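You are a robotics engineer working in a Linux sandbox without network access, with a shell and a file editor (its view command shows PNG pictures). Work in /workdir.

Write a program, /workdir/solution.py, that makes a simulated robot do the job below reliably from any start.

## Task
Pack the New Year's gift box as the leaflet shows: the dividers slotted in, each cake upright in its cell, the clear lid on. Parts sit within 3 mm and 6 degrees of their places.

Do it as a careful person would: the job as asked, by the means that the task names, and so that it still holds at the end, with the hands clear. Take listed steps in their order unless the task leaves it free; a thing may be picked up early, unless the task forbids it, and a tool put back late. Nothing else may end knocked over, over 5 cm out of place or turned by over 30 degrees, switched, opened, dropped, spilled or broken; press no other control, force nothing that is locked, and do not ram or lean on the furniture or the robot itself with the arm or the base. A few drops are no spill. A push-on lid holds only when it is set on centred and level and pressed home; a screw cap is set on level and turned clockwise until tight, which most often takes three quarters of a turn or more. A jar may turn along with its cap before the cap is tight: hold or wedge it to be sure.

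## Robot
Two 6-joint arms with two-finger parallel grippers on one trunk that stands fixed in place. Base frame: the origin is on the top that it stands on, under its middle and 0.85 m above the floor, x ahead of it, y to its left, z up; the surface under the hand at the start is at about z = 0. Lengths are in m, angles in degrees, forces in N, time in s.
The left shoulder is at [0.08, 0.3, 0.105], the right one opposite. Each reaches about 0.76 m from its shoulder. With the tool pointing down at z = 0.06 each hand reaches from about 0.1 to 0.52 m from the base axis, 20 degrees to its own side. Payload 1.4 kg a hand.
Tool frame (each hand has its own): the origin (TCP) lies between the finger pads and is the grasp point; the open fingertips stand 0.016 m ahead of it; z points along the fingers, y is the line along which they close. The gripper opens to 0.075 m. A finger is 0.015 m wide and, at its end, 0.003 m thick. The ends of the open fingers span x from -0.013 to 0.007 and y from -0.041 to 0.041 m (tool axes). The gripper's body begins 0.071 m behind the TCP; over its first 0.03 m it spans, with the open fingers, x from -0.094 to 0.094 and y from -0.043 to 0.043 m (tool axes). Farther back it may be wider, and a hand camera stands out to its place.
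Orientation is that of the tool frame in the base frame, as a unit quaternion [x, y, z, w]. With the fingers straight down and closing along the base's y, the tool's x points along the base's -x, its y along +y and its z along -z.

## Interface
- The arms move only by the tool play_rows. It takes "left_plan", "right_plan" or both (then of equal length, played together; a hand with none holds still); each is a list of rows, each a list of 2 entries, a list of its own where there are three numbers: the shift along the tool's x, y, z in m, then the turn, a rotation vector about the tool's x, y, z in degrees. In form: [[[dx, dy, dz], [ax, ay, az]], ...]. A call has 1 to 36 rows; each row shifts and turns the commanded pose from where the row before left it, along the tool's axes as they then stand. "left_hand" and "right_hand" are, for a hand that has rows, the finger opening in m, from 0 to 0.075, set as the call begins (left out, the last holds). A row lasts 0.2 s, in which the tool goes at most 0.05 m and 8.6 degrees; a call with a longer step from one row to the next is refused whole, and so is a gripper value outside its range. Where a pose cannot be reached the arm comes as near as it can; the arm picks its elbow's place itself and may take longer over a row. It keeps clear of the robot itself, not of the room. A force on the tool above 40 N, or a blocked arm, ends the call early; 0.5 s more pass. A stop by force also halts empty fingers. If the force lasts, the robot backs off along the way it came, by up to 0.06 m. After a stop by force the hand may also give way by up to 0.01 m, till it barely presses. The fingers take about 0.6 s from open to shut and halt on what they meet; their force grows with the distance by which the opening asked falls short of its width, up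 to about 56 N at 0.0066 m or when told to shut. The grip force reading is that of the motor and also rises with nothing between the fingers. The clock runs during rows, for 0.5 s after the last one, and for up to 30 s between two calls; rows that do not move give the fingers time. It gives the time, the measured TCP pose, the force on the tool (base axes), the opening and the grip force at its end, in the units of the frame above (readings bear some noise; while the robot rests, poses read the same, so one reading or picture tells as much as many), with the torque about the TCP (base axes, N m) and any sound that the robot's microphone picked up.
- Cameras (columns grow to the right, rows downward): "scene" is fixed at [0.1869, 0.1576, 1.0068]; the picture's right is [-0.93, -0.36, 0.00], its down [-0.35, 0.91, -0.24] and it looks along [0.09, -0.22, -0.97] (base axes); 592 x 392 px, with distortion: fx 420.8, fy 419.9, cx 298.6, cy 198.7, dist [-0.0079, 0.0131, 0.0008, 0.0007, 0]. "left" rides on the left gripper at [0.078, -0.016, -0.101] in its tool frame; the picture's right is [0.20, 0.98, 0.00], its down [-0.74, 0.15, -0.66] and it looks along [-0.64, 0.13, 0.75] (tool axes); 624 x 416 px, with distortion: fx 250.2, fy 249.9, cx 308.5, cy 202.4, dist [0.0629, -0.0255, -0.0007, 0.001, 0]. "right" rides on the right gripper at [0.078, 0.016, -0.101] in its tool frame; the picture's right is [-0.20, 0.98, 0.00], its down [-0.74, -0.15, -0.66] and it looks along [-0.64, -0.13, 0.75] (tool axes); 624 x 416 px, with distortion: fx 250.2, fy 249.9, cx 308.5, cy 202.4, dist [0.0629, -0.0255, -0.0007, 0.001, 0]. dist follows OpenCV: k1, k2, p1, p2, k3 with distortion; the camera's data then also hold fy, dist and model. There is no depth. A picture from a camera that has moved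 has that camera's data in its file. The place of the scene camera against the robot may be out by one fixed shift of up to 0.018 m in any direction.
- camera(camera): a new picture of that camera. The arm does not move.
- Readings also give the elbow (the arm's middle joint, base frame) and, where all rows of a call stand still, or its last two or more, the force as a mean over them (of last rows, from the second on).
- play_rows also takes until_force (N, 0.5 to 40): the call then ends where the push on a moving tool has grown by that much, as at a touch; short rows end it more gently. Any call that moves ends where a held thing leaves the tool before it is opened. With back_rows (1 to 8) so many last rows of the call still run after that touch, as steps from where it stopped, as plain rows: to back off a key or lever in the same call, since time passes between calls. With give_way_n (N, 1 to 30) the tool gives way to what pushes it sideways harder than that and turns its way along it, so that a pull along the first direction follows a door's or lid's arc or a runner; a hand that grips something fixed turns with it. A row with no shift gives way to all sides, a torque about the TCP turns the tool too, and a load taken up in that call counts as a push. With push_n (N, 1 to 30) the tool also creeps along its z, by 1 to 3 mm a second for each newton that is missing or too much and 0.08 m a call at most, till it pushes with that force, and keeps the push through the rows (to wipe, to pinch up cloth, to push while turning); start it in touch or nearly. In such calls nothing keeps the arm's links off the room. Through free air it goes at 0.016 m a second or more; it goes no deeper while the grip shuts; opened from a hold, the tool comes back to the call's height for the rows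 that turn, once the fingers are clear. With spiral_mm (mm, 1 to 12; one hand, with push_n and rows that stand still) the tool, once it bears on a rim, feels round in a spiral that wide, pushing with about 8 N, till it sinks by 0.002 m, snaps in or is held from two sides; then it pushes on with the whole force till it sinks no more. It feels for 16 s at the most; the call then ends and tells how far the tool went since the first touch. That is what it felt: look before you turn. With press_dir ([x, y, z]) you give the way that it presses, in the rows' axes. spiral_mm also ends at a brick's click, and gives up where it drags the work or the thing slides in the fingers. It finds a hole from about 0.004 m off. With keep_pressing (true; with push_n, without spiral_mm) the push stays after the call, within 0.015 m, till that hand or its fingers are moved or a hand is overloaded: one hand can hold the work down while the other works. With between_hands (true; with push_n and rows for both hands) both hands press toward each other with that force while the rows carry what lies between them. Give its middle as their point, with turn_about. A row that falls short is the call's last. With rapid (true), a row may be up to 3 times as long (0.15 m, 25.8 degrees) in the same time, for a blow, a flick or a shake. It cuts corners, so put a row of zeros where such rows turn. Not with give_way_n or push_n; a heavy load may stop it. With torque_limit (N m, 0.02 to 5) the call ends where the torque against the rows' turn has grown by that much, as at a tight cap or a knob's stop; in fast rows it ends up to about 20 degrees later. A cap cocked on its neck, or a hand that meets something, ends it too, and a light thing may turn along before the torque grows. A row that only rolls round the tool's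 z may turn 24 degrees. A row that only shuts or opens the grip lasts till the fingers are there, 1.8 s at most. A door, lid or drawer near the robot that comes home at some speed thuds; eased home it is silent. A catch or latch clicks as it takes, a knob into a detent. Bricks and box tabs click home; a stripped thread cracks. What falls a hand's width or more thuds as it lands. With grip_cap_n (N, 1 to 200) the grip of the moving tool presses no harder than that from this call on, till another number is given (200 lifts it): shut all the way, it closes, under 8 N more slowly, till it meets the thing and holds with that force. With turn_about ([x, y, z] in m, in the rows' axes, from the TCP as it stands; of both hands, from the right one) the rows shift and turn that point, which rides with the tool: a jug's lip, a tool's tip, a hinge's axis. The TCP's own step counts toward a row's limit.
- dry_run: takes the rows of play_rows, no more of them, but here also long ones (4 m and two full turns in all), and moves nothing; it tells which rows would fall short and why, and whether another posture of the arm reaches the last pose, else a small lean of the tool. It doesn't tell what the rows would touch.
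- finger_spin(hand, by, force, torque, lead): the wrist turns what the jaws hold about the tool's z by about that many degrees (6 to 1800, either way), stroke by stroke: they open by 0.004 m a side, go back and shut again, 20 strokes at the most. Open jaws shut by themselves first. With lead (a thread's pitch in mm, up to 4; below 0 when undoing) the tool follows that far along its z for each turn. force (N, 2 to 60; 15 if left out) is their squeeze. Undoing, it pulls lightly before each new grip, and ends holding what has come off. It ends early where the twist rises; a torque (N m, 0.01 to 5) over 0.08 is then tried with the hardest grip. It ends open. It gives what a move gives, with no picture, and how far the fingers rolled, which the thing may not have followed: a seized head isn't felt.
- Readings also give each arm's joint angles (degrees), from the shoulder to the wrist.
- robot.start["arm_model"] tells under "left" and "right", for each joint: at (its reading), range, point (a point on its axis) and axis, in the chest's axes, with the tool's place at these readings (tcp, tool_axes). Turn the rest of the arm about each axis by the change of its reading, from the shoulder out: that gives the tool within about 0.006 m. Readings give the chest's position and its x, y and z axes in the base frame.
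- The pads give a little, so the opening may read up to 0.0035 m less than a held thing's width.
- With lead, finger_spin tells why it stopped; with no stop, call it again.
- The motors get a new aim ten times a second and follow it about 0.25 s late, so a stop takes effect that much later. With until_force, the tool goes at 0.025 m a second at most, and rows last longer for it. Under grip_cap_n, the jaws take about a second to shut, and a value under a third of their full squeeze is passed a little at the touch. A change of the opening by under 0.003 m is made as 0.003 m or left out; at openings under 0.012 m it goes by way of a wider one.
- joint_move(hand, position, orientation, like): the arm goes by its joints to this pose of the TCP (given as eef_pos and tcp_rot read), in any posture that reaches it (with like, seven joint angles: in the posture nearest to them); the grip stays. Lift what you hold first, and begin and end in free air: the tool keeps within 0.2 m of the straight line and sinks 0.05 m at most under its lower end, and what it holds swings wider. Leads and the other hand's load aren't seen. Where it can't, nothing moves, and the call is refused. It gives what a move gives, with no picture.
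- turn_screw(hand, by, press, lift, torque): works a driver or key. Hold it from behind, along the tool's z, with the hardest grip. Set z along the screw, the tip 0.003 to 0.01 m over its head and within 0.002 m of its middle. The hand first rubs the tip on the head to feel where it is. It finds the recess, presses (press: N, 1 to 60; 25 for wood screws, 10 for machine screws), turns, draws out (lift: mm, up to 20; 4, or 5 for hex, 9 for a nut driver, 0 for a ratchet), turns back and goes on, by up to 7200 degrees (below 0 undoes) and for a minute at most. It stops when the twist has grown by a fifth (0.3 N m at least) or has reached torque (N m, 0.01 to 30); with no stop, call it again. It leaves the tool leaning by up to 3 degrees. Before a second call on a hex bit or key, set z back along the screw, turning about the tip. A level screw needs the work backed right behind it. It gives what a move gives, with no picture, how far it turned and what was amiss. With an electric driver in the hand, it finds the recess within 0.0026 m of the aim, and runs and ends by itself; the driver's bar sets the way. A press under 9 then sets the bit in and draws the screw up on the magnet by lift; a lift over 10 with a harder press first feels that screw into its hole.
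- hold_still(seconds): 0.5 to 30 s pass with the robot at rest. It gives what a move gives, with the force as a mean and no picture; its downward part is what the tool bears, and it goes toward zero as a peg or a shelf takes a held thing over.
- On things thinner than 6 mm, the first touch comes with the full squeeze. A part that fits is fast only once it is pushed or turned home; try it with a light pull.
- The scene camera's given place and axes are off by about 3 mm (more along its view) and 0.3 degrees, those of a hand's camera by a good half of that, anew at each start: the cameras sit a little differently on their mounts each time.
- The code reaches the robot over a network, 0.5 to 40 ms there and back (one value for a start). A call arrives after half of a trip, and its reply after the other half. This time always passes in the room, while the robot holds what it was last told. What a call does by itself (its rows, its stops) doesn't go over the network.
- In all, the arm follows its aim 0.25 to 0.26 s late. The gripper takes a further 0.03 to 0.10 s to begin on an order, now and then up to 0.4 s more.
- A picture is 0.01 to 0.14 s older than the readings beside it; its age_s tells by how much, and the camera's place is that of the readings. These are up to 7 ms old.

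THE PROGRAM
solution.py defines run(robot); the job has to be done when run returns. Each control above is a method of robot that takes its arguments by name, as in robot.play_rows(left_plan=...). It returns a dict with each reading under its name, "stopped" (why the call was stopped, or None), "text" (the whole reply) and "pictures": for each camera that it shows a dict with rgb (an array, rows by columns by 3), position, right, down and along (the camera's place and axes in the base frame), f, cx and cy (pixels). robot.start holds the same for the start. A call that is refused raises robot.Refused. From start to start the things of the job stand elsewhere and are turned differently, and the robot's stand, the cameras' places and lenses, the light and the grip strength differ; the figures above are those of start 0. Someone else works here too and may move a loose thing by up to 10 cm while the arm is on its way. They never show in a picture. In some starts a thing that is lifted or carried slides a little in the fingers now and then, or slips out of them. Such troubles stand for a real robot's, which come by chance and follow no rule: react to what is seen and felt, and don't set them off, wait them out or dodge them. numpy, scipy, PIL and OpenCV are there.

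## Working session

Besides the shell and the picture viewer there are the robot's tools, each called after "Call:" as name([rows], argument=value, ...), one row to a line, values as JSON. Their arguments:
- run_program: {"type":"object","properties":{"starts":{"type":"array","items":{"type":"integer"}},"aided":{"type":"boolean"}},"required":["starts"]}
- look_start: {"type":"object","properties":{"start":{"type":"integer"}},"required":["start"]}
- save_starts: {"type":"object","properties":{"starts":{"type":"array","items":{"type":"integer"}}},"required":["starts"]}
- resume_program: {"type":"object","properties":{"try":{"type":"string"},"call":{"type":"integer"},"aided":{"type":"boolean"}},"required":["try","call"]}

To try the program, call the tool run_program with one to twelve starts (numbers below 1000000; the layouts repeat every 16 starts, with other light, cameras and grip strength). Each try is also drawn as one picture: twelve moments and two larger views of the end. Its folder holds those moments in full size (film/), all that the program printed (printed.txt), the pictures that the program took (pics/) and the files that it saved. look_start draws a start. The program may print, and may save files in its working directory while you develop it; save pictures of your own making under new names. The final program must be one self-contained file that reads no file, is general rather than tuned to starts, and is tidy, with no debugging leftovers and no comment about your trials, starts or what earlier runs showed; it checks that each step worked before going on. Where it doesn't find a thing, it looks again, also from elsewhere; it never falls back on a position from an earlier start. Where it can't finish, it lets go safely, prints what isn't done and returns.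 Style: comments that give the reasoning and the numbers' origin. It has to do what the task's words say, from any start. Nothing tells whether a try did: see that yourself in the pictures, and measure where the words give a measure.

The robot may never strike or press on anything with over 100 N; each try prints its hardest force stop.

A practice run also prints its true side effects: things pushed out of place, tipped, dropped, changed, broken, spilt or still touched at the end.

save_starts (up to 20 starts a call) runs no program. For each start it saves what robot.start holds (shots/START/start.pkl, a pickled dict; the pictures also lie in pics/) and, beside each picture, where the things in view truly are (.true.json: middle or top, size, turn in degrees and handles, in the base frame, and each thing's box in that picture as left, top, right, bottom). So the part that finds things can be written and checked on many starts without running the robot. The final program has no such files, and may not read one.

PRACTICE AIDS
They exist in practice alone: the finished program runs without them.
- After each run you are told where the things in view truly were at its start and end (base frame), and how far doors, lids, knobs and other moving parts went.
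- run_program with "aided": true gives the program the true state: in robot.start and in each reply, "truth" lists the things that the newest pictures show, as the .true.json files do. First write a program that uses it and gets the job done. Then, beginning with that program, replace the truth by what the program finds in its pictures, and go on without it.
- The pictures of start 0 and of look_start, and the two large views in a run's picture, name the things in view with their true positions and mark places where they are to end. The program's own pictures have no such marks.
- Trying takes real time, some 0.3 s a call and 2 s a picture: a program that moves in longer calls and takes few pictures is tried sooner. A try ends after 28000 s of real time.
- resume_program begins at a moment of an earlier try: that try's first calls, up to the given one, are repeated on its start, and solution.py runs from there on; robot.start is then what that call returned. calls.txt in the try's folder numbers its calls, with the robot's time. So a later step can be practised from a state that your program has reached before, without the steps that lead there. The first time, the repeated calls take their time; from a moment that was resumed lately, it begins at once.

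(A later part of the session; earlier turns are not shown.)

View /workdir/v/a.png

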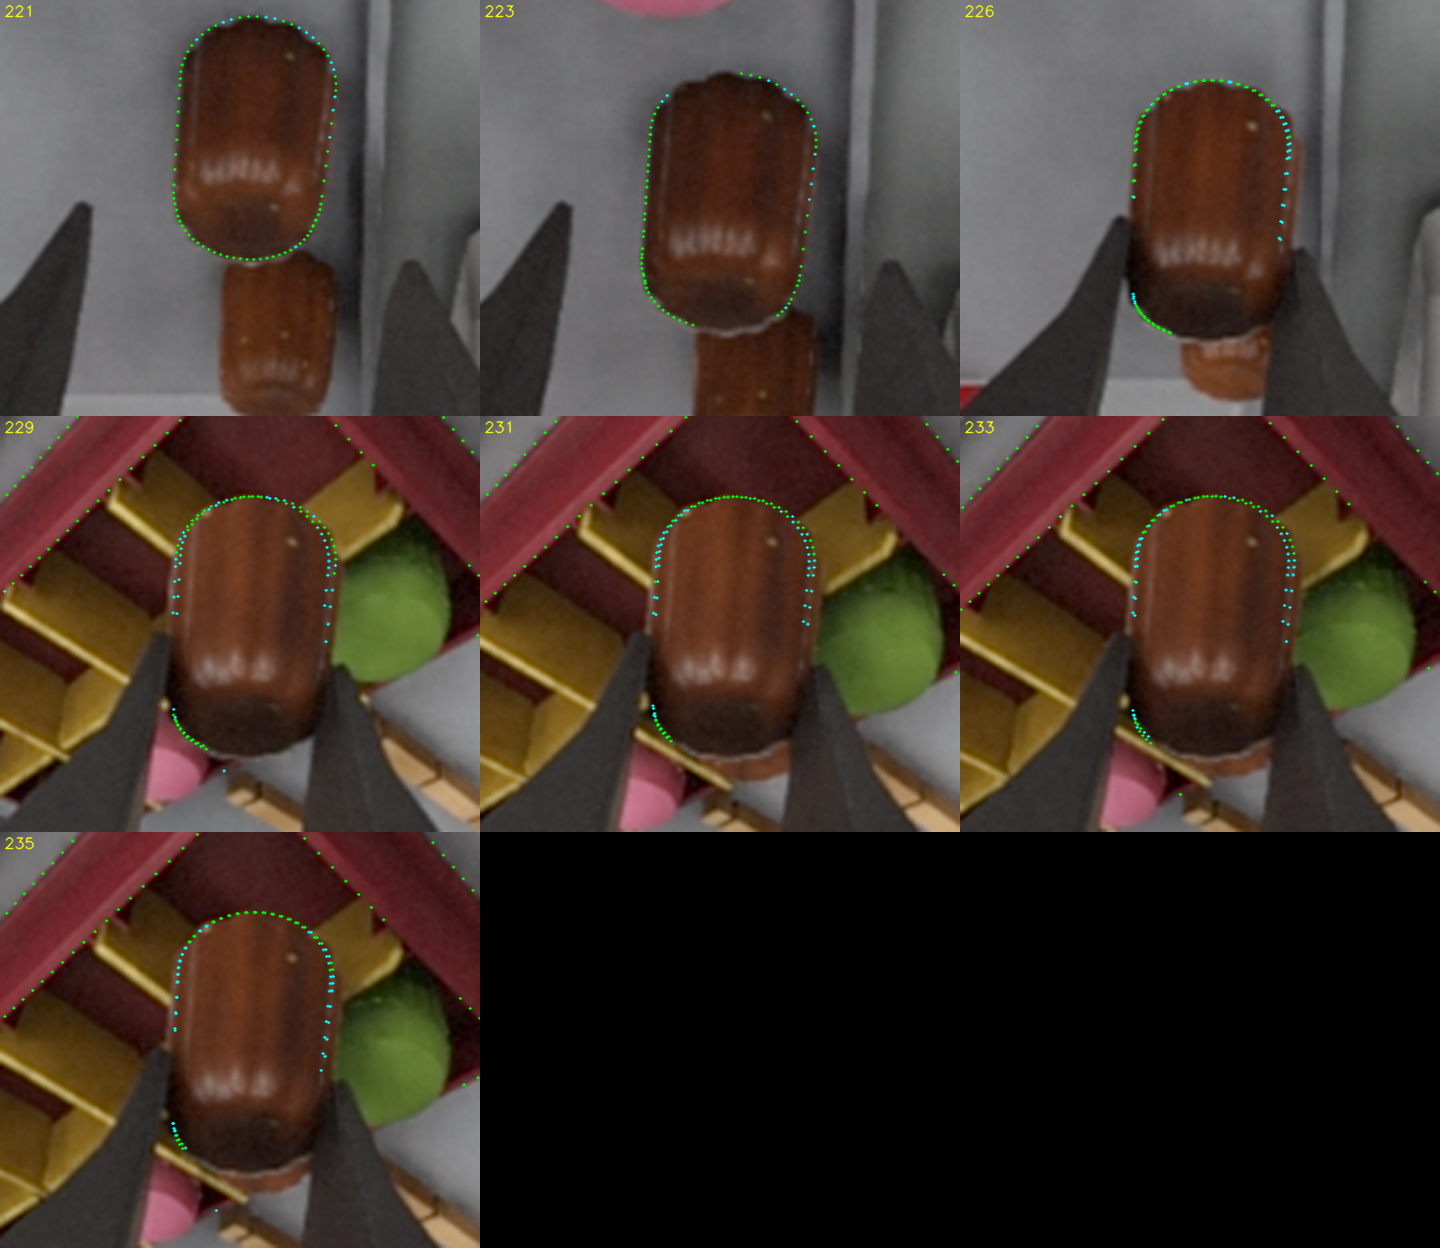

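```bash
cd /workdir && wc -l src/*.py dev/*.py && cat src/p1.py src/p2.py
```

```text
    21 src/log.py
   113 src/p1.py
   304 src/p2.py
   298 src/p3.py
   138 src/p4.py
   414 src/p5.py
     9 dev/a3.py
     8 dev/a4.py
    50 dev/boxfit.py
    53 dev/boxfit2.py
    40 dev/boxfit3.py
    43 dev/e2.py
    37 dev/e3.py
    18 dev/fing.py
    49 dev/fing2.py
    36 dev/gp.py
    15 dev/jl.py
    29 dev/jl2.py
    13 dev/jl3.py
    38 dev/kin.py
    28 dev/lib.py
    17 dev/plan.py
   114 dev/replay.py
    14 dev/t.py
    12 dev/t2.py
    28 dev/t3.py
    47 dev/t4.py
    46 dev/vis0.py
    56 dev/vis1.py
  2088 total
"""Pack the New Year's gift box: long divider, short dividers, cakes, lid.

The scene camera tells roughly where things are.  The joint readings are off by
up to 2 cm and 6 degrees, so each arm learns its own error from what its hand
camera sees of the box, and every grasp and every placing is aimed from close
by, by fitting the outlines of the things to that camera's picture.

Lengths are in mm and angles in degrees throughout; only the calls to the robot
are in m.  A pose is a 4 x 4 matrix.  A thing's frame lies in the middle of its
foot, with z up.
"""
from itertools import product
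from typing import NamedTuple

import cv2
import numpy as np
from scipy.ndimage import gaussian_filter1d
from scipy.spatial.transform import Rotation


class Unfinished(Exception):
    """The job cannot be carried on."""


# ---------------------------------------------------------------- geometry

def rigid(shift=(0, 0, 0), turn=(0, 0, 0)):
    """The pose with this shift and this rotation vector."""
    pose = np.eye(4)
    pose[:3, :3] = cv2.Rodrigues(np.radians(np.array(turn, float)))[0]
    pose[:3, 3] = shift
    return pose


def nudge(six):
    return rigid(six[:3], six[3:])


def six_of(pose):
    """Shift and rotation vector of a pose: the inverse of nudge."""
    turn = Rotation.from_matrix(pose[:3, :3]).as_rotvec(degrees=True)
    return np.r_[pose[:3, 3], turn]


def inverse(pose):
    back = np.eye(4)
    back[:3, :3] = pose[:3, :3].T
    back[:3, 3] = -pose[:3, :3].T @ pose[:3, 3]
    return back


def moved(pose, points):
    return np.asarray(points, float) @ pose[:3, :3].T + pose[:3, 3]


def upright(place, yaw=0.0):
    return rigid(place, (0, 0, yaw))


def raised(pose, height):
    return rigid((0, 0, height)) @ pose


def yaw_of(pose):
    return np.degrees(np.arctan2(pose[1, 0], pose[0, 0]))


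def wrapped(angle, period=360):
    return (angle + period / 2) % period - period / 2


def spread(*sigmas):
    """The covariance of independent errors of these sizes."""
    return np.diag(np.square(np.array(sigmas, float)))


def slopes(function, at, step=1e-3):
    """The value of a vector function and its derivatives, by differences."""
    value = function(at)
    columns = [function(at + step * unit) - value for unit in np.eye(len(at))]
    return value, np.array(columns).T / step


def dots(start, end, pitch=4.0):
    """Points about pitch apart along a line, without its two ends."""
    start, end = np.array(start, float), np.array(end, float)
    count = max(1, round(np.linalg.norm(end - start) / pitch))
    return start + np.outer((np.arange(count) + 0.5) / count, end - start)


def prism(face, depth, pitch=4.0):
    """Points along the edges of a flat polygon swept through the vector depth."""
    face = np.array(face, float)
    points = [face, face + depth]
    for corner, following in zip(face, np.roll(face, -1, 0)):
        side = dots(corner, following, pitch)
        points += [side, side + depth, dots(corner, corner + depth, pitch)]
    return np.vstack(points)


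def rectangle(half_x, half_y, z):
    return np.array([(half_x, half_y, z), (-half_x, half_y, z),
                     (-half_x, -half_y, z), (half_x, -half_y, z)], float)


def lathe(profile):
    """Points on a round body, from (radius, z) pairs up its side."""
    profile = np.array(profile, float)
    rings = np.vstack([profile] + [dots(a, b) for a, b in zip(profile, profile[1:])])
    angles = np.radians(np.arange(0, 360, 6))
    return np.array([(r * np.cos(a), r * np.sin(a), z) for r, z in rings for a in angles])


# ---------------------------------------------------------------- pictures

# Colours in the plane of (R - G, G - B) / brightness, read off the pictures:
# the hue, the distances from it at which the likeness starts to fall and is
# gone, and the saturations between which the likeness rises from 0 to 1.
COLOURS = {
    "box": (-4, 12, 22, 0.02, 0.20),
    "ribbon": (-2, 10, 20, 0.30, 0.55),
    "gold": (68, 14, 24, 0.02, 0.18),
    "green": (114, 14, 28, 0.02, 0.24),
    "pink": (-19, 7, 12, 0.02, 0.17),
    "brown": (23, 9, 17, 0.02, 0.20),
}


class Picture:
    """One camera picture, with its lens and the camera's reported pose."""

    def __init__(self, data):
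        rgb = np.array(data["rgb"], np.float32)
        # Tray, counter and gripper are grey: they give the camera's colour cast.
        high, low = rgb.max(2), rgb.min(2)
        grey = rgb[(high - low < 0.25 * high) & (low > 30) & (high < 240)]
        if len(grey):
            rgb /= np.median(grey / grey.mean(1, keepdims=True), 0)
        self.rgb = rgb
        self.rows, self.columns = rgb.shape[:2]
        red, green, blue = cv2.GaussianBlur(rgb, (0, 0), 0.7).transpose(2, 0, 1)
        total = red + green + blue + 30  # the 30 calms the grain of dark parts
        self.hue = np.degrees(np.arctan2(green - blue, red - green))
        self.saturation = np.hypot(red - green, green - blue) / total
        self.light = np.log(rgb.max(2) + 15)
        self.focal = np.array([data["f"], data.get("fy", data["f"])])
        self.centre = np.array([data["cx"], data["cy"]])
        self.distortion = np.array(data.get("dist", np.zeros(5)))
        axes = np.array([data["right"], data["down"], data["along"]]).T
        self.pose = rigid(1000 * np.array(data["position"]),
                          Rotation.from_matrix(axes).as_rotvec(degrees=True))
        self.hidden = np.zeros(rgb.shape[:2], np.uint8)
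        self.likenesses = {}

    def likeness(self, colour):
        """For each pixel, from 0 to 1, how much it has this colour."""
        if colour not in self.likenesses:
            hue, near, far, pale, full = COLOURS[colour]
            by_hue = (far - abs(wrapped(self.hue - hue))) / (far - near)
            by_saturation = (self.saturation - pale) / (full - pale)
            self.likenesses[colour] = by_hue.clip(0, 1) * by_saturation.clip(0, 1)
        return self.likenesses[colour]

    def project(self, points):
        """Pixels of points that are given in the camera's frame."""
        depth = np.maximum(points[..., 2], 10)
        x, y = points[..., 0] / depth, points[..., 1] / depth
        k1, k2, p1, p2, k3 = self.distortion
        r2 = np.minimum(x * x + y * y, 2.6)  # the lens model ends at the corners
        radial = 1 + r2 * (k1 + r2 * (k2 + r2 * k3))
        bent = [x * radial + 2 * p1 * x * y + p2 * (r2 + 2 * x * x),
                y * radial + 2 * p2 * x * y + p1 * (r2 + 2 * y * y)]
        return np.stack(bent, -1) * self.focal + self.centre

    def normals(self, points, tangents):
        """Pixels of points on edges, and the edges' unit normals there."""
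        pixels = self.project(points)
        along = self.project(points + 0.1 * tangents) - pixels
        along /= np.linalg.norm(along, axis=1, keepdims=True) + 1e-12
        return pixels, np.c_[along[:, 1], -along[:, 0]]

    def covering(self, pieces, margin=2):
        """A mask of what convex pieces (camera frame) cover, margin px wider."""
        mask = np.zeros_like(self.hidden)
        for piece in pieces:
            pixels = self.project(piece).clip(-3000, 3000).round().astype(np.int32)
            cv2.fillConvexPoly(mask, cv2.convexHull(pixels), 1)
        return cv2.dilate(mask, np.ones((2 * margin + 1,) * 2, np.uint8))

    def shows(self, pixels, hidden):
        """Which pixels lie in the picture and outside the mask hidden."""
        u, v = pixels.round().astype(int).T
        inside = (u > 3) & (u < self.columns - 4) & (v > 3) & (v < self.rows - 4)
        inside[inside] = hidden[v[inside], u[inside]] == 0
        return inside

    def find_edges(self, field, pixels, normals, span, least):
        """Seek along each normal, within span px, where field falls most steeply.

        Returns the places, and whether it falls by at least least per px there.
        """
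        def steepest(profiles, steps):
            fall = -2 * gaussian_filter1d(profiles, 1.5, axis=1, order=1)
            # Of two edges that are alike, the nearer one is the likelier.
            ranked = fall * (1 - 0.3 * np.square(steps / steps[-1]))
            best = 3 + ranked[:, 3:-3].argmax(1)
            before, at, after = (fall[np.arange(len(best)), best + k] for k in (-1, 0, 1))
            vertex = (before - after) / (2 * (before - 2 * at + after) - 1e-9)
            return steps[best] + 0.5 * vertex.clip(-1, 1), at

        def across(image, middles, steps):
            lines = middles[:, None] + normals[:, None] * steps[:, None]
            aside = normals[:, None, ::-1] * (-1, 1)
            return np.mean([sampled(image, lines + k * aside) for k in (-1, 0, 1)], 0)

        steps = np.arange(-span - 2, span + 2.01, 0.5)
        offset, fall = steepest(across(field, pixels, steps), steps)
        found = pixels + normals * offset[:, None]
        if span < 5:
            # A likeness places an edge to a pixel only; the step in the plain
            # colours, from just inside to just outside, places it to a fifth.
            steps = np.arange(-3.5, 3.51, 0.5)
            colours = across(self.rgb, found, steps)
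            change = colours[:, 1:4].mean(1) - colours[:, -4:-1].mean(1)
            finer, _ = steepest(np.einsum("nsc,nc->ns", colours, change), steps)
            found = found + normals * finer[:, None]
        return found, (fall > least) & (abs(offset) < span)


def sampled(image, pixels):
    return cv2.remap(image, pixels.astype(np.float32), None, cv2.INTER_LINEAR,
                     borderMode=cv2.BORDER_REPLICATE)


# ---------------------------------------------------------------- shapes

class Shape:
    """A body of one colour, as convex pieces given by points on their edges."""

    def __init__(self, colour, pieces):
        self.colour = colour
        self.pieces = pieces
        self.points = np.vstack(pieces)

    def squeezed(self, share):
        return Shape(self.colour, [piece * (1, share, 1) for piece in self.pieces])

    def seen_from(self, pose):
        return [moved(pose, piece) for piece in self.pieces]

    def outline(self, picture, pose):
        """The points on the outline at pose (camera frame), their pixels and normals."""
        flats, hulls = [], []
        for piece in self.seen_from(pose):
            flat = piece[:, :2] / np.maximum(piece[:, 2:], 10)
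            corners = flat[cv2.convexHull(flat.astype(np.float32), returnPoints=False)[:, 0]]
            sides = np.roll(corners, -1, 0) - corners
            sides /= np.linalg.norm(sides, axis=1, keepdims=True) + 1e-12
            outward = np.c_[sides[:, 1], -sides[:, 0]]
            flats.append(flat)
            hulls.append((outward, (outward * corners).sum(1)))
        points, tangents = [], []
        for piece, flat, (outward, reach) in zip(self.pieces, flats, hulls):
            beyond = flat @ outward.T - reach
            on_hull = beyond.max(1) > -1e-4
            normal = outward[beyond.argmax(1)][on_hull]
            # An edge is part of the outline if no piece lies 2 px outside of it.
            probes = flat[on_hull] + normal * 2 / picture.focal
            free = np.all([(probes @ n.T - d).max(1) > 0 for n, d in hulls], 0)
            points.append(piece[on_hull][free])
            tangents.append(normal[free] @ [(0, 1, 0), (-1, 0, 0)])
        points = np.vstack(points)
        return points, *picture.normals(moved(pose, points), np.vstack(tangents))

    def edge_sets(self, picture, pose, span):
        """What to seek: (points, pixels, normals, field, least fall per px)."""
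        yield *self.outline(picture, pose), picture.likeness(self.colour), 0.08


class BoxShape(Shape):
    """The box: walls 3 thick and 27 high on a flange, 176 x 88 inside."""

    def __init__(self):
        super().__init__("box", [prism(rectangle(47, 91, 7), (0, 0, 20)),
                                 prism(rectangle(52.3, 96.3, 0.8), (0, 0, 6.2))])
        corners = rectangle(44, 88, 27)
        sides = [dots(a, b)[1:-1] for a, b in zip(corners, np.roll(corners, -1, 0))]
        self.inner = np.vstack(sides)
        self.inner_along = np.vstack([np.gradient(side, axis=0) / 4 for side in sides])

    def edge_sets(self, picture, pose, span):
        points, pixels, normals = self.outline(picture, pose)
        # Wooden brackets, 25 long, cover the flange at its corners.
        bare = (points[:, 2] > 26) | (abs(points[:, 0]) < 28) | (abs(points[:, 1]) < 70)
        yield points[bare], pixels[bare], normals[bare], picture.likeness("box"), 0.08
        if span < 5:
            # The walls' top is a light band.  Its inner edge can be told from
            # the outer one where the band is over 3 px wide.
            along = self.inner_along
            pixels, normals = picture.normals(moved(pose, self.inner), along @ pose[:3, :3].T)
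            outer = picture.project(moved(pose, self.inner + 3 * np.cross(along, (0, 0, 1))))
            wide = ((pixels - outer) * normals).sum(1) > 3
            yield self.inner[wide], pixels[wide], normals[wide], picture.light, 0.04


class FingerShape:
    """The edges of the wide open fingers that their own camera sees against the room."""

    # Ends of those edges in the tool frame, with y counted from the finger's
    # inner face; measured in the hand cameras' pictures.
    TIP, KNEE, ROOT = (6.81, 2.81, 15.89), (6.99, 7.45, -11.1), (6.89, 25.42, -54)
    BACK = (3.99, 0.31, 17.38), (-6.59, -0.4, 13.54), (-49, 2.14, -33.89)

    def __init__(self, mount):
        edges = [(self.KNEE, self.TIP), (self.ROOT, self.KNEE), self.BACK[:2], self.BACK[1:]]
        points, tangents = [], []
        for side in (1, -1):
            for start, end in edges:
                line = (dots(start, end, 3.5)[1:-1] + (0, 37.5, 0)) * (1, side, 1)
                along = np.subtract(start, end) * (side, 1, side)
                points.append(line)
                tangents.append(np.tile(along / np.linalg.norm(along), (len(line), 1)))
        # Kept in the frame of the reported camera, whose error is what is fitted.
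        self.points = moved(inverse(mount), np.vstack(points))
        self.tangents = np.vstack(tangents) @ mount[:3, :3]

    def edge_sets(self, picture, pose, span):
        edges = picture.normals(moved(pose, self.points), self.tangents @ pose[:3, :3].T)
        yield self.points, *edges, -picture.light, 0.05


def card_shape(length, slotted):
    """A card 27 high and 2 thick along x; its corners are cut off at the slots' level."""
    end, plain = length / 2, 27 - slotted
    cut = slotted + np.sign(plain - slotted) * 3
    face = [(end, -1, plain), (-end, -1, plain), (-end, -1, cut), (2 - end, -1, slotted),
            (end - 2, -1, slotted), (end, -1, cut)]
    return Shape("gold", [prism(face, (0, 2, 0), 2.5)])


def cup_cake_shape(colour):
    return Shape(colour, [lathe([(14.7, 0), (16.6, 25.5), (14.7, 33.8)])])


class LidShape(Shape):
    """The lid is clear; what shows is the ribbon round its middle, and the bow."""

    def __init__(self):
        top = prism(rectangle(51.5, 9, 45.1), (0, 0, 0.3), 3)
        bow = lathe([(13.3, 45.4), (14.5, 59), (7.8, 63)])[::2]
        sides = [prism(rectangle(0.15, 9, 0) + (x, 0, 0), (0, 0, 45.4), 3) for x in (-51.5, 51.5)]
        super().__init__("ribbon", [top, bow, *sides])
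        # Down the walls the ribbon shows from outside only.
        self.views = [Shape("ribbon", [top, bow, *side]) for side in (sides[:1], [], sides[1:])]

    def outline(self, picture, pose):
        return self.views[np.digitize(inverse(pose)[0, 3], (-51.5, 51.5))].outline(picture, pose)


BOX = BoxShape()


class Fit:
    """The pose (camera frame) at which a shape's edges best meet a picture's.

    guess and covariance, the latter for a nudge in the shape's own frame, say
    what was known before.  The edges are first sought as far off as that
    allows, then in ever narrower spans.  Results: pose, change (the nudge from
    guess), covariance, due (edge points that should show), met (those that
    do, within a pixel).
    """

    def __init__(self, picture, shape, guess, covariance, hidden=0):
        hidden = picture.hidden | hidden
        self.change, self.covariance = np.zeros(6), covariance
        self.pose, self.due, self.met = guess, 0, 0
        prior = np.linalg.inv(covariance)
        sample = shape.points[::len(shape.points) // 20]
        _, motion = slopes(lambda x: picture.project(moved(guess @ nudge(x), sample)).ravel(),
                           self.change)
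        doubt = np.sqrt(np.percentile(np.sum(motion @ covariance * motion, 1), 75))
        for span in [s for s in (30, 16, 8) if s < 4 * doubt] + [4, 2.5, 2]:
            points, normals, found, due = self.measure(picture, shape, span, hidden)
            if len(points) < 6:
                self.met = 0
                return

            def misses(change):
                pixels = picture.project(moved(guess @ nudge(change), points))
                return ((pixels - found) * normals).sum(1)

            # Single points are good to 0.2 px, but err alike along an edge, so
            # each counts as 1 px.  Cauchy weights fade out the wrong ones.
            scale = max(0.5, span / 4)
            for _ in range(4):
                miss, slope = slopes(misses, self.change)
                weighted = slope.T / (4 * (scale ** 2 + miss ** 2))
                self.covariance = np.linalg.inv(weighted @ slope + prior)
                self.change = self.change - self.covariance @ (weighted @ miss + prior @ self.change)
            self.pose = guess @ nudge(self.change)
            self.due, self.met = due, int(np.sum(abs(misses(self.change)) < 1))

    def measure(self, picture, shape, span, hidden):
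        parts, due = [(np.zeros((0, 3)), np.zeros((0, 2)), np.zeros((0, 2)))], 0
        for points, pixels, normals, field, least in shape.edge_sets(picture, self.pose, span):
            shown = picture.shows(pixels, hidden)
            due += shown.sum()
            if shown.any():
                found, clear = picture.find_edges(field, pixels[shown], normals[shown], span, least)
                clear &= picture.shows(found, hidden)
                parts.append((points[shown][clear], normals[shown][clear], found[clear]))
        return *(np.vstack(part) for part in zip(*parts)), due

    def good(self, count, share):
        return self.met >= max(count, share * self.due)
```

```bash
cd /workdir && cat src/p3.py
```

```text
# ---------------------------------------------------------------- the arms

JOINTS = [0, 1, 3, 4, 5, 6]  # the third of the seven readings is a fixed dummy
WIDE = 75  # the full opening

# How far a joint's command must lead it before friction lets it move, and half
# the play of its gear (weight keeps shoulder and elbow on one flank); both
# measured by stepping the joints to and fro.
FRICTION = np.array([0.4, 1.0, 0.9, 0.67, 0.6, 0.6])
SAG = np.array([0, -0.12, -0.11, -0.04, 0, 0])  # the lead that the arm's weight asks for
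PLAY = np.array([0.17, 0, 0, 0.17, 0.17, 0.17])
# Steps smaller than this move the tool by under 0.3 mm, and friction would
# spoil more than they mend.
LEAST_STEP = np.array([0.04, 0.05, 0.05, 0.1, 0.12, 0.2])

# Likely sizes of the terms of a joint's error, in the order of Arm.true_pose:
# what wanders from move to move, play, zero, four waves of the gear, and the
# bending that comes with the angle of each joint (per 100 degrees).
JOINT_DOUBTS = [0.1, 0.06, 2.5] + [0.35] * 4 + [0.4] * 6
# The same for the hand on the wrist, and for the scene camera's place, which
# sets the frame that things are found in.
HAND_DOUBTS = [1.5, 1.5, 1.5, 0.15, 0.15, 0.15]
FRAME_DOUBTS = [10, 10, 2, 0.05, 0.05, 0.5]
TERMS = 6 * len(JOINT_DOUBTS)


class Halted(Exception):
    """The robot ended a move early: a knock, or the load left the fingers."""


class Arm:
    """One arm, moved to true poses through a Kalman filter over its errors."""

    def __init__(self, robot, side):
        self.robot, self.side = robot, side
        start = robot.start
        model = start["arm_model"][side]
        chest = np.array(start["chest position"])
        axes = np.array(model["axis"])[JOINTS]
        self.axes = axes / np.linalg.norm(axes, axis=1, keepdims=True)
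        self.pivots = 1000 * (np.array(model["point"])[JOINTS] + chest)
        self.home = np.array(model["at"])[JOINTS]
        self.limits = np.array(model["range"])[JOINTS].T
        turn = Rotation.from_matrix(np.array(model["tool_axes"]).T).as_rotvec(degrees=True)
        self.home_pose = rigid(1000 * (model["tcp"] + chest), turn)

        self.errors = np.zeros(TERMS + 12)
        self.errors[1:TERMS:len(JOINT_DOUBTS)] = -PLAY
        self.covariance = spread(*JOINT_DOUBTS * 6, *HAND_DOUBTS, *FRAME_DOUBTS)
        self.angles = self.home
        self.flanks = np.zeros(6)  # where each gear stands in its play, -1 to 1
        self.leads = np.array([SAG - FRICTION, SAG + FRICTION])  # going down, going up
        self.command = self.home
        self.in_step = True  # whether self.command is what the robot holds
        self.opening = 1000 * start[side + "_opening"]

        # The camera sits some 2 mm off its stated place; the fingers in its
        # picture show by how much.
        picture = Picture(start["pictures"][side])
        self.mount = inverse(self.home_pose) @ picture.pose
        self.mount_covariance = spread(2, 2, 2, 0.17, 0.17, 0.17)
        self.place_camera(picture)

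    def place_camera(self, picture):
        fit = Fit(picture, FingerShape(self.mount), np.eye(4), self.mount_covariance)
        if fit.good(30, 0.6):
            self.mount = self.mount @ inverse(fit.pose)
            self.mount_covariance = fit.covariance

    # -- kinematics

    def chain(self, angles):
        """The tool's pose at these joint angles, and its motion per degree of each."""
        pose, axes, pivots = np.eye(4), [], []
        for axis, pivot, turn in zip(self.axes, self.pivots, angles - self.home):
            axes.append(pose[:3, :3] @ axis)
            pivots.append(moved(pose, pivot))
            step = rigid(turn=axis * turn)
            step[:3, 3] = pivot - step[:3, :3] @ pivot
            pose = pose @ step
        pose = pose @ self.home_pose
        shifts = np.radians(np.cross(axes, pose[:3, 3] - np.array(pivots)))
        return pose, np.hstack([shifts, axes]).T

    def true_pose(self, angles, errors=None):
        """Where the tool truly is when the joints read angles; as chain."""
        errors = self.errors if errors is None else errors
        phase = np.radians(angles)
        terms = np.c_[np.ones(6), self.flanks, np.ones(6), np.sin(phase), np.cos(phase),
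                      np.sin(2 * phase), np.cos(2 * phase),
                      np.tile((angles - self.home) / 100, (6, 1))]
        pose, motion = self.chain(angles + (terms * errors[:TERMS].reshape(6, -1)).sum(1))
        return nudge(errors[-6:]) @ pose @ nudge(errors[-12:-6]), motion

    @property
    def pose(self):
        return self.true_pose(self.angles)[0]

    @property
    def camera(self):
        return self.pose @ self.mount

    def solve(self, goal, angles=None, margin=2.0, model=None):
        """The readings at which the tool is at goal, and how far it falls short.

        The joints stay margin inside their ranges, which leaves room for the
        command's lead.  At a joint's end it is mostly the tilt that gives.
        """
        angles = self.angles if angles is None else angles
        low, high = self.limits[0] + margin, self.limits[1] - margin
        for _ in range(25):
            pose, motion = (model or self.true_pose)(angles)
            miss = np.r_[goal[:3, 3] - pose[:3, 3], six_of(goal @ inverse(pose))[3:]]
            step = np.linalg.solve(motion.T @ motion + 1e-3 * np.eye(6), motion.T @ miss)
            stuck = (angles >= high) & (step > 0) | (angles <= low) & (step < 0)
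            if stuck.any():
                step = np.linalg.lstsq(motion * ~stuck, miss, rcond=1e-3)[0]
            angles = np.clip(angles + step / max(1, abs(step).max() / 20), low, high)
            if abs(step).max() < 0.003:
                break
        return angles, np.linalg.norm(miss)

    def elbow_bend(self, goal, margin=5.0):
        """The elbow's angle with the tool at goal (14 is straight); 0 if out of reach."""
        # Upper arm and forearm are 516 long; they end 47 beside the tool's axis, 240 back.
        wrist = moved(goal, (0, 0, -240)) - self.pivots[0] * (1, 1, 0)
        if np.hypot(np.linalg.norm(wrist[:2]), wrist[2] - self.pivots[1, 2]) > 530:
            return 0
        angles = np.r_[self.bearing(goal[:3, 3]), self.home[1:]]
        angles, short = self.solve(goal, angles, margin)
        return angles[2] if short < 0.5 else 0

    def bearing(self, place):
        """The direction from the arm's foot to a place."""
        x, y = place[:2] - self.pivots[0, :2]
        return np.degrees(np.arctan2(y, x))

    # -- learning its errors

    def sight(self, picture, shape, pose, hidden):
        """Correct the errors by a picture of a shape that stands at a known pose."""
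        def expected(errors):
            return inverse(self.true_pose(self.angles, errors)[0] @ self.mount) @ pose

        guess = expected(self.errors)
        _, slope = slopes(lambda errors: six_of(inverse(guess) @ expected(errors)), self.errors)
        before = slope @ self.covariance @ slope.T
        fit = Fit(picture, shape, guess, before, hidden)
        # 40 is far beyond the 22 that six honest errors pass once in 1000 times.
        if not fit.good(35, 0.55) or fit.change @ np.linalg.solve(before, fit.change) > 40:
            return False
        gain = self.covariance @ slope.T @ np.linalg.inv(before)
        for _ in range(3):
            self.errors = self.errors + gain @ six_of(inverse(expected(self.errors)) @ fit.pose)
        self.covariance = self.covariance - gain @ (before - fit.covariance) @ gain.T
        return True

    def wander(self, travel):
        """Forget the wandering part of the errors as the joints travel."""
        places = np.arange(0, TERMS, len(JOINT_DOUBTS))
        kept = np.ones(len(self.errors))
        kept[places] = np.exp(-(abs(travel) + 0.5) / 4)
        self.errors = self.errors * kept
        self.covariance = self.covariance * np.outer(kept, kept)
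        self.covariance[places, places] += JOINT_DOUBTS[0] ** 2 * (1 - kept[places] ** 2)

    # -- moving

    def read(self, reply, turning_points=(), expected=None):
        """Take in a reply's readings, after a move by way of these joint angles."""
        turn = Rotation.from_quat(reply[self.side + "_tcp_rot"]).as_rotvec(degrees=True)
        pose = rigid(1000 * np.array(reply[self.side + "_eef_pos"]), turn)
        # The pose reads finer than the joint angles do.
        coarse = np.array(reply[self.side + "_joint angles"])[JOINTS]
        angles = self.solve(pose, coarse, -5, self.chain)[0]
        self.wander(angles - self.angles)
        for point in [point + angles - expected for point in turning_points] + [angles]:
            self.flanks = np.clip(self.flanks + (point - self.angles) / PLAY.max(), -1, 1)
            self.angles = point
        self.opening = 1000 * reply[self.side + "_opening"]

    def play(self, commands, **options):
        """Play rows through these joint commands; returns the last reply."""
        rows, pose = [], self.chain(self.command)[0]
        for command in commands:
            goal = self.chain(command)[0]
            whole = six_of(inverse(pose) @ goal)
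            # A row may go 50 mm and 8.6 degrees.
            parts = 1 + int(max(np.linalg.norm(whole[:3]) / 48, np.linalg.norm(whole[3:]) / 8.3))
            for left in range(parts, 0, -1):
                row = six_of(inverse(pose) @ goal) / left
                rows.append([(row[:3] / 1000).tolist(), row[3:].tolist()])
                pose = pose @ nudge(row)
        self.command = commands[-1]
        for first in range(0, len(rows), 36):
            reply = self.robot.play_rows(**{self.side + "_plan": rows[first:first + 36]}, **options)
            if reply["stopped"] or "out of reach" in reply["text"]:
                self.read(reply)
                self.command, self.in_step = self.angles, False
                raise Halted(reply["stopped"] or "out of reach")
        return reply

    def turn_joints(self, aims, pace=40, opening=None, touching=False):
        """Turn the joints through these angles, the tool at most pace mm a row.

        Each leg is straight in the joints, so each joint turns one way and its
        friction and play can be taken up, in a row of its own, before it starts.
        A joint that is to stay gets no lead: then friction holds it against
        the 0.8 mm or so by which the robot's aim scatters.
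        """
        commands, stops = [self.command], []
        at = reading = self.angles
        for aim in aims:
            travel = np.where(abs(aim - at) < LEAST_STEP, 0, aim - at)
            way = np.sign(travel)
            taken_up = at + PLAY * abs(way) * (way - self.flanks)
            ready, done = (angles + self.lead(way, angles) for angles in (taken_up, taken_up + travel))
            if abs(ready - commands[-1]).max() > 0.3:
                commands.append(ready)
            leg = six_of(inverse(self.chain(at)[0]) @ self.chain(at + travel)[0])
            length = max(np.linalg.norm(leg[:3]), 5.5 * np.linalg.norm(leg[3:]))
            count = 1 + int(1.5 * length / pace)  # the eased leg's top speed is 1.5 its mean
            for share in np.arange(1, count + 1) / count:
                commands.append(ready + (done - ready) * share ** 2 * (3 - 2 * share))
            at = at + travel
            reading = np.where(way, taken_up + travel, reading)
            stops.append(reading)
        options = {} if opening is None else {self.side + "_hand": opening / 1000}
        commands = np.clip(commands[1:] + commands[-1:], *(self.limits + [[0.2], [-0.2]]))
        self.read(self.play(commands, **options), stops[:-1], reading)
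        if not touching:
            # Friction differs from robot to robot.
            surprise = self.command - self.angles - self.lead(way, self.angles)
            for row, slid in zip(self.leads, (travel < -0.5, travel > 0.5)):
                row[slid] += 0.12 * surprise[slid].clip(-0.6, 0.6)

    def lead(self, way, angles):
        """How far the command must lead joints that turn this way (-1, 0 or 1)."""
        down, up = self.leads
        # The shoulder's friction grows with its load: a sixth per 100 mm of reach.
        wrist = moved(self.chain(angles)[0], (0, 0, -200))
        load = 1 + (np.linalg.norm(wrist[:2] - self.pivots[0, :2]) - 300) / 600
        return (up + down) / 2 + way * (up - down) / 2 * (1, load, 1, 1, 1, 1)

    def go(self, *goals, **how):
        """Move the tool through true poses."""
        aims = [self.angles]
        for goal in goals:
            aims.append(self.solve(goal, aims[-1])[0])
        self.turn_joints(aims[1:], **how)

    def trim(self, point, shift, turn, **how):
        """Shift a point that rides with the tool sideways, and turn it about the upright.

        The wrist alone does this, as it slips less than shoulder and elbow do;
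        the price is a tilt of 0.3 degrees per mm.
        """
        pose, motion = self.true_pose(self.angles)
        turns = motion[3:, 3:].T
        shifts = motion[:3, 3:].T + np.radians(np.cross(turns, point - pose[:3, 3]))
        travel = np.linalg.solve(np.c_[shifts[:, :2], turns[:, 2]].T, np.r_[shift[:2], turn])
        self.turn_joints([self.angles + np.r_[0, 0, 0, travel]], **how)

    def set_fingers(self, opening, force=200):
        options = {self.side + "_hand": opening / 1000, "grip_cap_n": force}
        self.read(self.play([self.command], **options))

    def get_in_step(self):
        """After a halt the robot's command is unknown: set it anew.  Needs free air."""
        if not self.in_step:
            pose = self.chain(self.angles)[0]
            self.command, self.in_step = self.angles, True
            self.read(self.robot.joint_move(
                hand=self.side, position=(pose[:3, 3] / 1000).tolist(),
                orientation=Rotation.from_matrix(pose[:3, :3]).as_quat().tolist(),
                like=np.insert(self.angles, 2, 0).tolist()))

    # -- the hand

    def picture(self):
        """A picture from the hand's camera, with the hand itself marked as hidden."""
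        picture = Picture(self.robot.camera(camera=self.side)["pictures"][self.side])
        pieces = [moved(inverse(self.mount), piece) for piece in hand_pieces(self.opening)]
        picture.hidden = picture.covering(pieces, 3)
        picture.hidden[345:] = 1  # the gripper's body fills the rows below
        return picture


def hand_pieces(opening):
    """Convex pieces round the fingers and the rail that they ride on (tool frame)."""
    knee = [(7, 0, -11), (7, 7.5, -11), (-28, 0, -11), (-28, 7.5, -11)]
    tip = knee + [(7, 0, 16), (7, 3, 16), (-7, 0, 14), (-7, 3, 14)]
    root = knee + [(7, 0, -70), (7, 26, -54), (7, 26, -70), (-49, 2, -34), (-49, 26, -60)]
    fingers = [(np.array(piece) + (0, opening / 2, 0)) * (1, side, 1)
               for piece in (tip, root) for side in (1, -1)]
    return fingers + [np.array([(x, y, z) for x in (7, -20) for y in (-50, 50) for z in (-62, -100)])]
```

```bash
cd /workdir && cat src/p4.py
```

```text
# ---------------------------------------------------------------- the things

TRAY = 11  # height of the tray's top, which everything stands on
FLOOR = 5  # of the box's floor over that


class Kind:
    """What is known about a kind of part, and how it is handled.

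    half, radius: its footprint, a rectangle with rounded corners; height.
    grip: the point between the pads (own frame); width: its thickness there;
    force: the squeeze; gape: the opening to come at it with.
    """

    def __init__(self, name, shape, half, radius, height, grip, width, force, gape):
        self.name, self.shape = name, shape
        self.half, self.radius, self.height = np.array(half, float), radius, height
        self.grip, self.width, self.force, self.gape = np.array(grip, float), width, force, gape
        self.round = radius > 0
        self.foot = rectangle(*(self.half + 0.7 * radius), 0)


def cake_kind(name, shape):
    # In its cell a cake stands 11 above the dividers; the fingertips, 5 below
    # the pads' middle, stay over those.  It dents at 7 N.
    return Kind(name, shape, (0, 0), 16.5, 38, (0, 0, 33), 33, 3.5, 54)


def divider_kind(name, length, slotted):
    # Held 65 from its near end, that end is right under the camera, and the
    # fingers come down in the middle of a cell.  In the rack the cards are 32 apart.
    grip = (65 - length / 2, 0, 20)
    return Kind(name, card_shape(length, slotted), (length / 2, 1), 0, 27, grip, 2, 25, 22)


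LONG = divider_kind("long divider", 174, 27)
SHORT = divider_kind("short divider", 86, 0)
GREEN = cake_kind("green tea cake", cup_cake_shape("green"))
PINK = cake_kind("strawberry cake", cup_cake_shape("pink"))
CANELE = cake_kind("canele", Shape("brown", [lathe([(16.2, 0), (13.8, 32.4), (12.8, 35.6)])]))
LID = Kind("lid", LidShape(), (51.5, 95.5), 0, 66, (0, 0, 53), 27, 15, 56)
GIFT_BOX = Kind("box", BOX, (52.5, 96.5), 0, 43, (0, 0, 0), 0, 0, 0)  # as high as its cakes

# The leaflet's steps: each part and its pose in the box's frame, where x leads
# away from the robot and y to its left.  The cells are 44 apart.
STEPS = (
    [(LONG, upright((0, 0, FLOOR), 90))]
    + [(SHORT, upright((0, y, FLOOR))) for y in (44, 0, -44)]
    + [(kind, upright((22, y, FLOOR)))
       for kind, y in zip((GREEN, CANELE, PINK, CANELE), (66, 22, -22, -66))]
    + [(kind, upright((-22, y, FLOOR)))
       for kind, y in zip((CANELE, PINK, CANELE, GREEN), (66, 22, -22, -66))]
    + [(LID, upright((0, 0, 7)))])

# The box's walls, for what they hide: each along the x of its own frame.
WALLS = [(Shape("box", [prism(rectangle(half, 1.5, 0), (0, 0, 27), 200)]), upright(place, yaw))
         for side in (1, -1)
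         for half, place, yaw in ((91, (45.5 * side, 0, 0), 90), (47, (0, 89.5 * side, 0), 0))]

# The tray, 330 x 500, in the frame of the box that is bracketed to it.
TRAY_LOW, TRAY_HIGH = np.array([-70, -151]), np.array([260, 349])


class Thing:
    def __init__(self, kind, pose):
        self.kind, self.pose, self.shape = kind, pose, kind.shape

    @property
    def place(self):
        return self.pose[:3, 3]

    def distance(self, points):
        """How far points lie from the footprint, seen from above."""
        outside = abs(moved(inverse(self.pose), points)[..., :2]) - self.kind.half
        return np.linalg.norm(outside.clip(0), axis=-1) - self.kind.radius


class TopView:
    """The scene picture as if seen from straight above, 2 mm to the cell."""

    def __init__(self, picture):
        self.picture = picture
        self.grid = np.stack(np.meshgrid(np.arange(60., 680, 2), np.arange(-460., 460, 2), [0],
                                         indexing="ij"), -1)[:, :, 0]

    def candidates(self, kind, half, height, allowed, count):
        """The best poses of a patch of the kind's colour: full inside, bare round it."""
        points = moved(inverse(self.picture.pose), self.grid + (0, 0, TRAY + height))
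        view = sampled(self.picture.likeness(kind.shape.colour), self.picture.project(points))
        size = int(np.linalg.norm(half) / 2) + 6
        cells = self.grid[:2 * size + 1, :2 * size + 1] - self.grid[size, size]
        yaws = [0] if kind.round else np.arange(-90, 90, 3)
        scores = []
        for yaw in yaws:
            local = abs(moved(upright((0, 0, 0), -yaw), cells)[..., :2])
            beyond = (np.linalg.norm(local, axis=-1) - half[0] if kind.round
                      else (local - half).max(-1))
            inside, around = beyond < 0, (beyond > 3) & (beyond < 10)
            scores.append(cv2.filter2D(view, -1, inside / inside.sum() - around / around.sum()))
        best, yaws = np.max(scores, 0) * allowed, np.take(yaws, np.argmax(scores, 0))
        for _ in range(count):
            cell = np.unravel_index(best.argmax(), best.shape)
            if best[cell] < 0.3:
                return
            thing = Thing(kind, upright(self.grid[cell] + (0, 0, TRAY), yaws[cell]))
            yield thing
            best = best * (thing.distance(self.grid) > 14)

    def find(self, kind, half, height, allowed, count):
        """Up to count things of a kind, set exactly by their outlines."""
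        things = []
        for thing in self.candidates(kind, np.array(half), height, allowed, count):
            guess = inverse(self.picture.pose) @ thing.pose
            fit = Fit(self.picture, kind.shape, guess, spread(4, 4, 0.01, 0.01, 0.01, 3))
            thing.pose = upright(moved(thing.pose, fit.change[:3]),
                                 0 if kind.round else yaw_of(thing.pose) + fit.change[5])
            things.append(thing)
        return things

    def box(self):
        boxes = self.find(GIFT_BOX, (50, 94), 15, self.grid[..., 0] < 420, 1)
        return boxes[0] if boxes else None

    def loose_things(self, box):
        """The parts on the tray; round it, tape and leaflet have the same colours."""
        local = moved(inverse(box.pose), self.grid)[..., :2]
        allowed = np.all((local > TRAY_LOW + 12) & (local < TRAY_HIGH - 8), -1)
        allowed &= box.distance(self.grid) > 5
        things = []
        for kind, half, height, count in (
                (LID, (52, 8), 42, 1), (LONG, (87, 4), 16, 1), (SHORT, (43, 4), 16, 3),
                (GREEN, (16, 16), 25, 2), (PINK, (16, 16), 25, 2), (CANELE, (16, 16), 20, 4)):
            for thing in self.find(kind, half, height, allowed, count):
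                things.append(thing)
                allowed = allowed & (thing.distance(self.grid) > 12)
        return things
```

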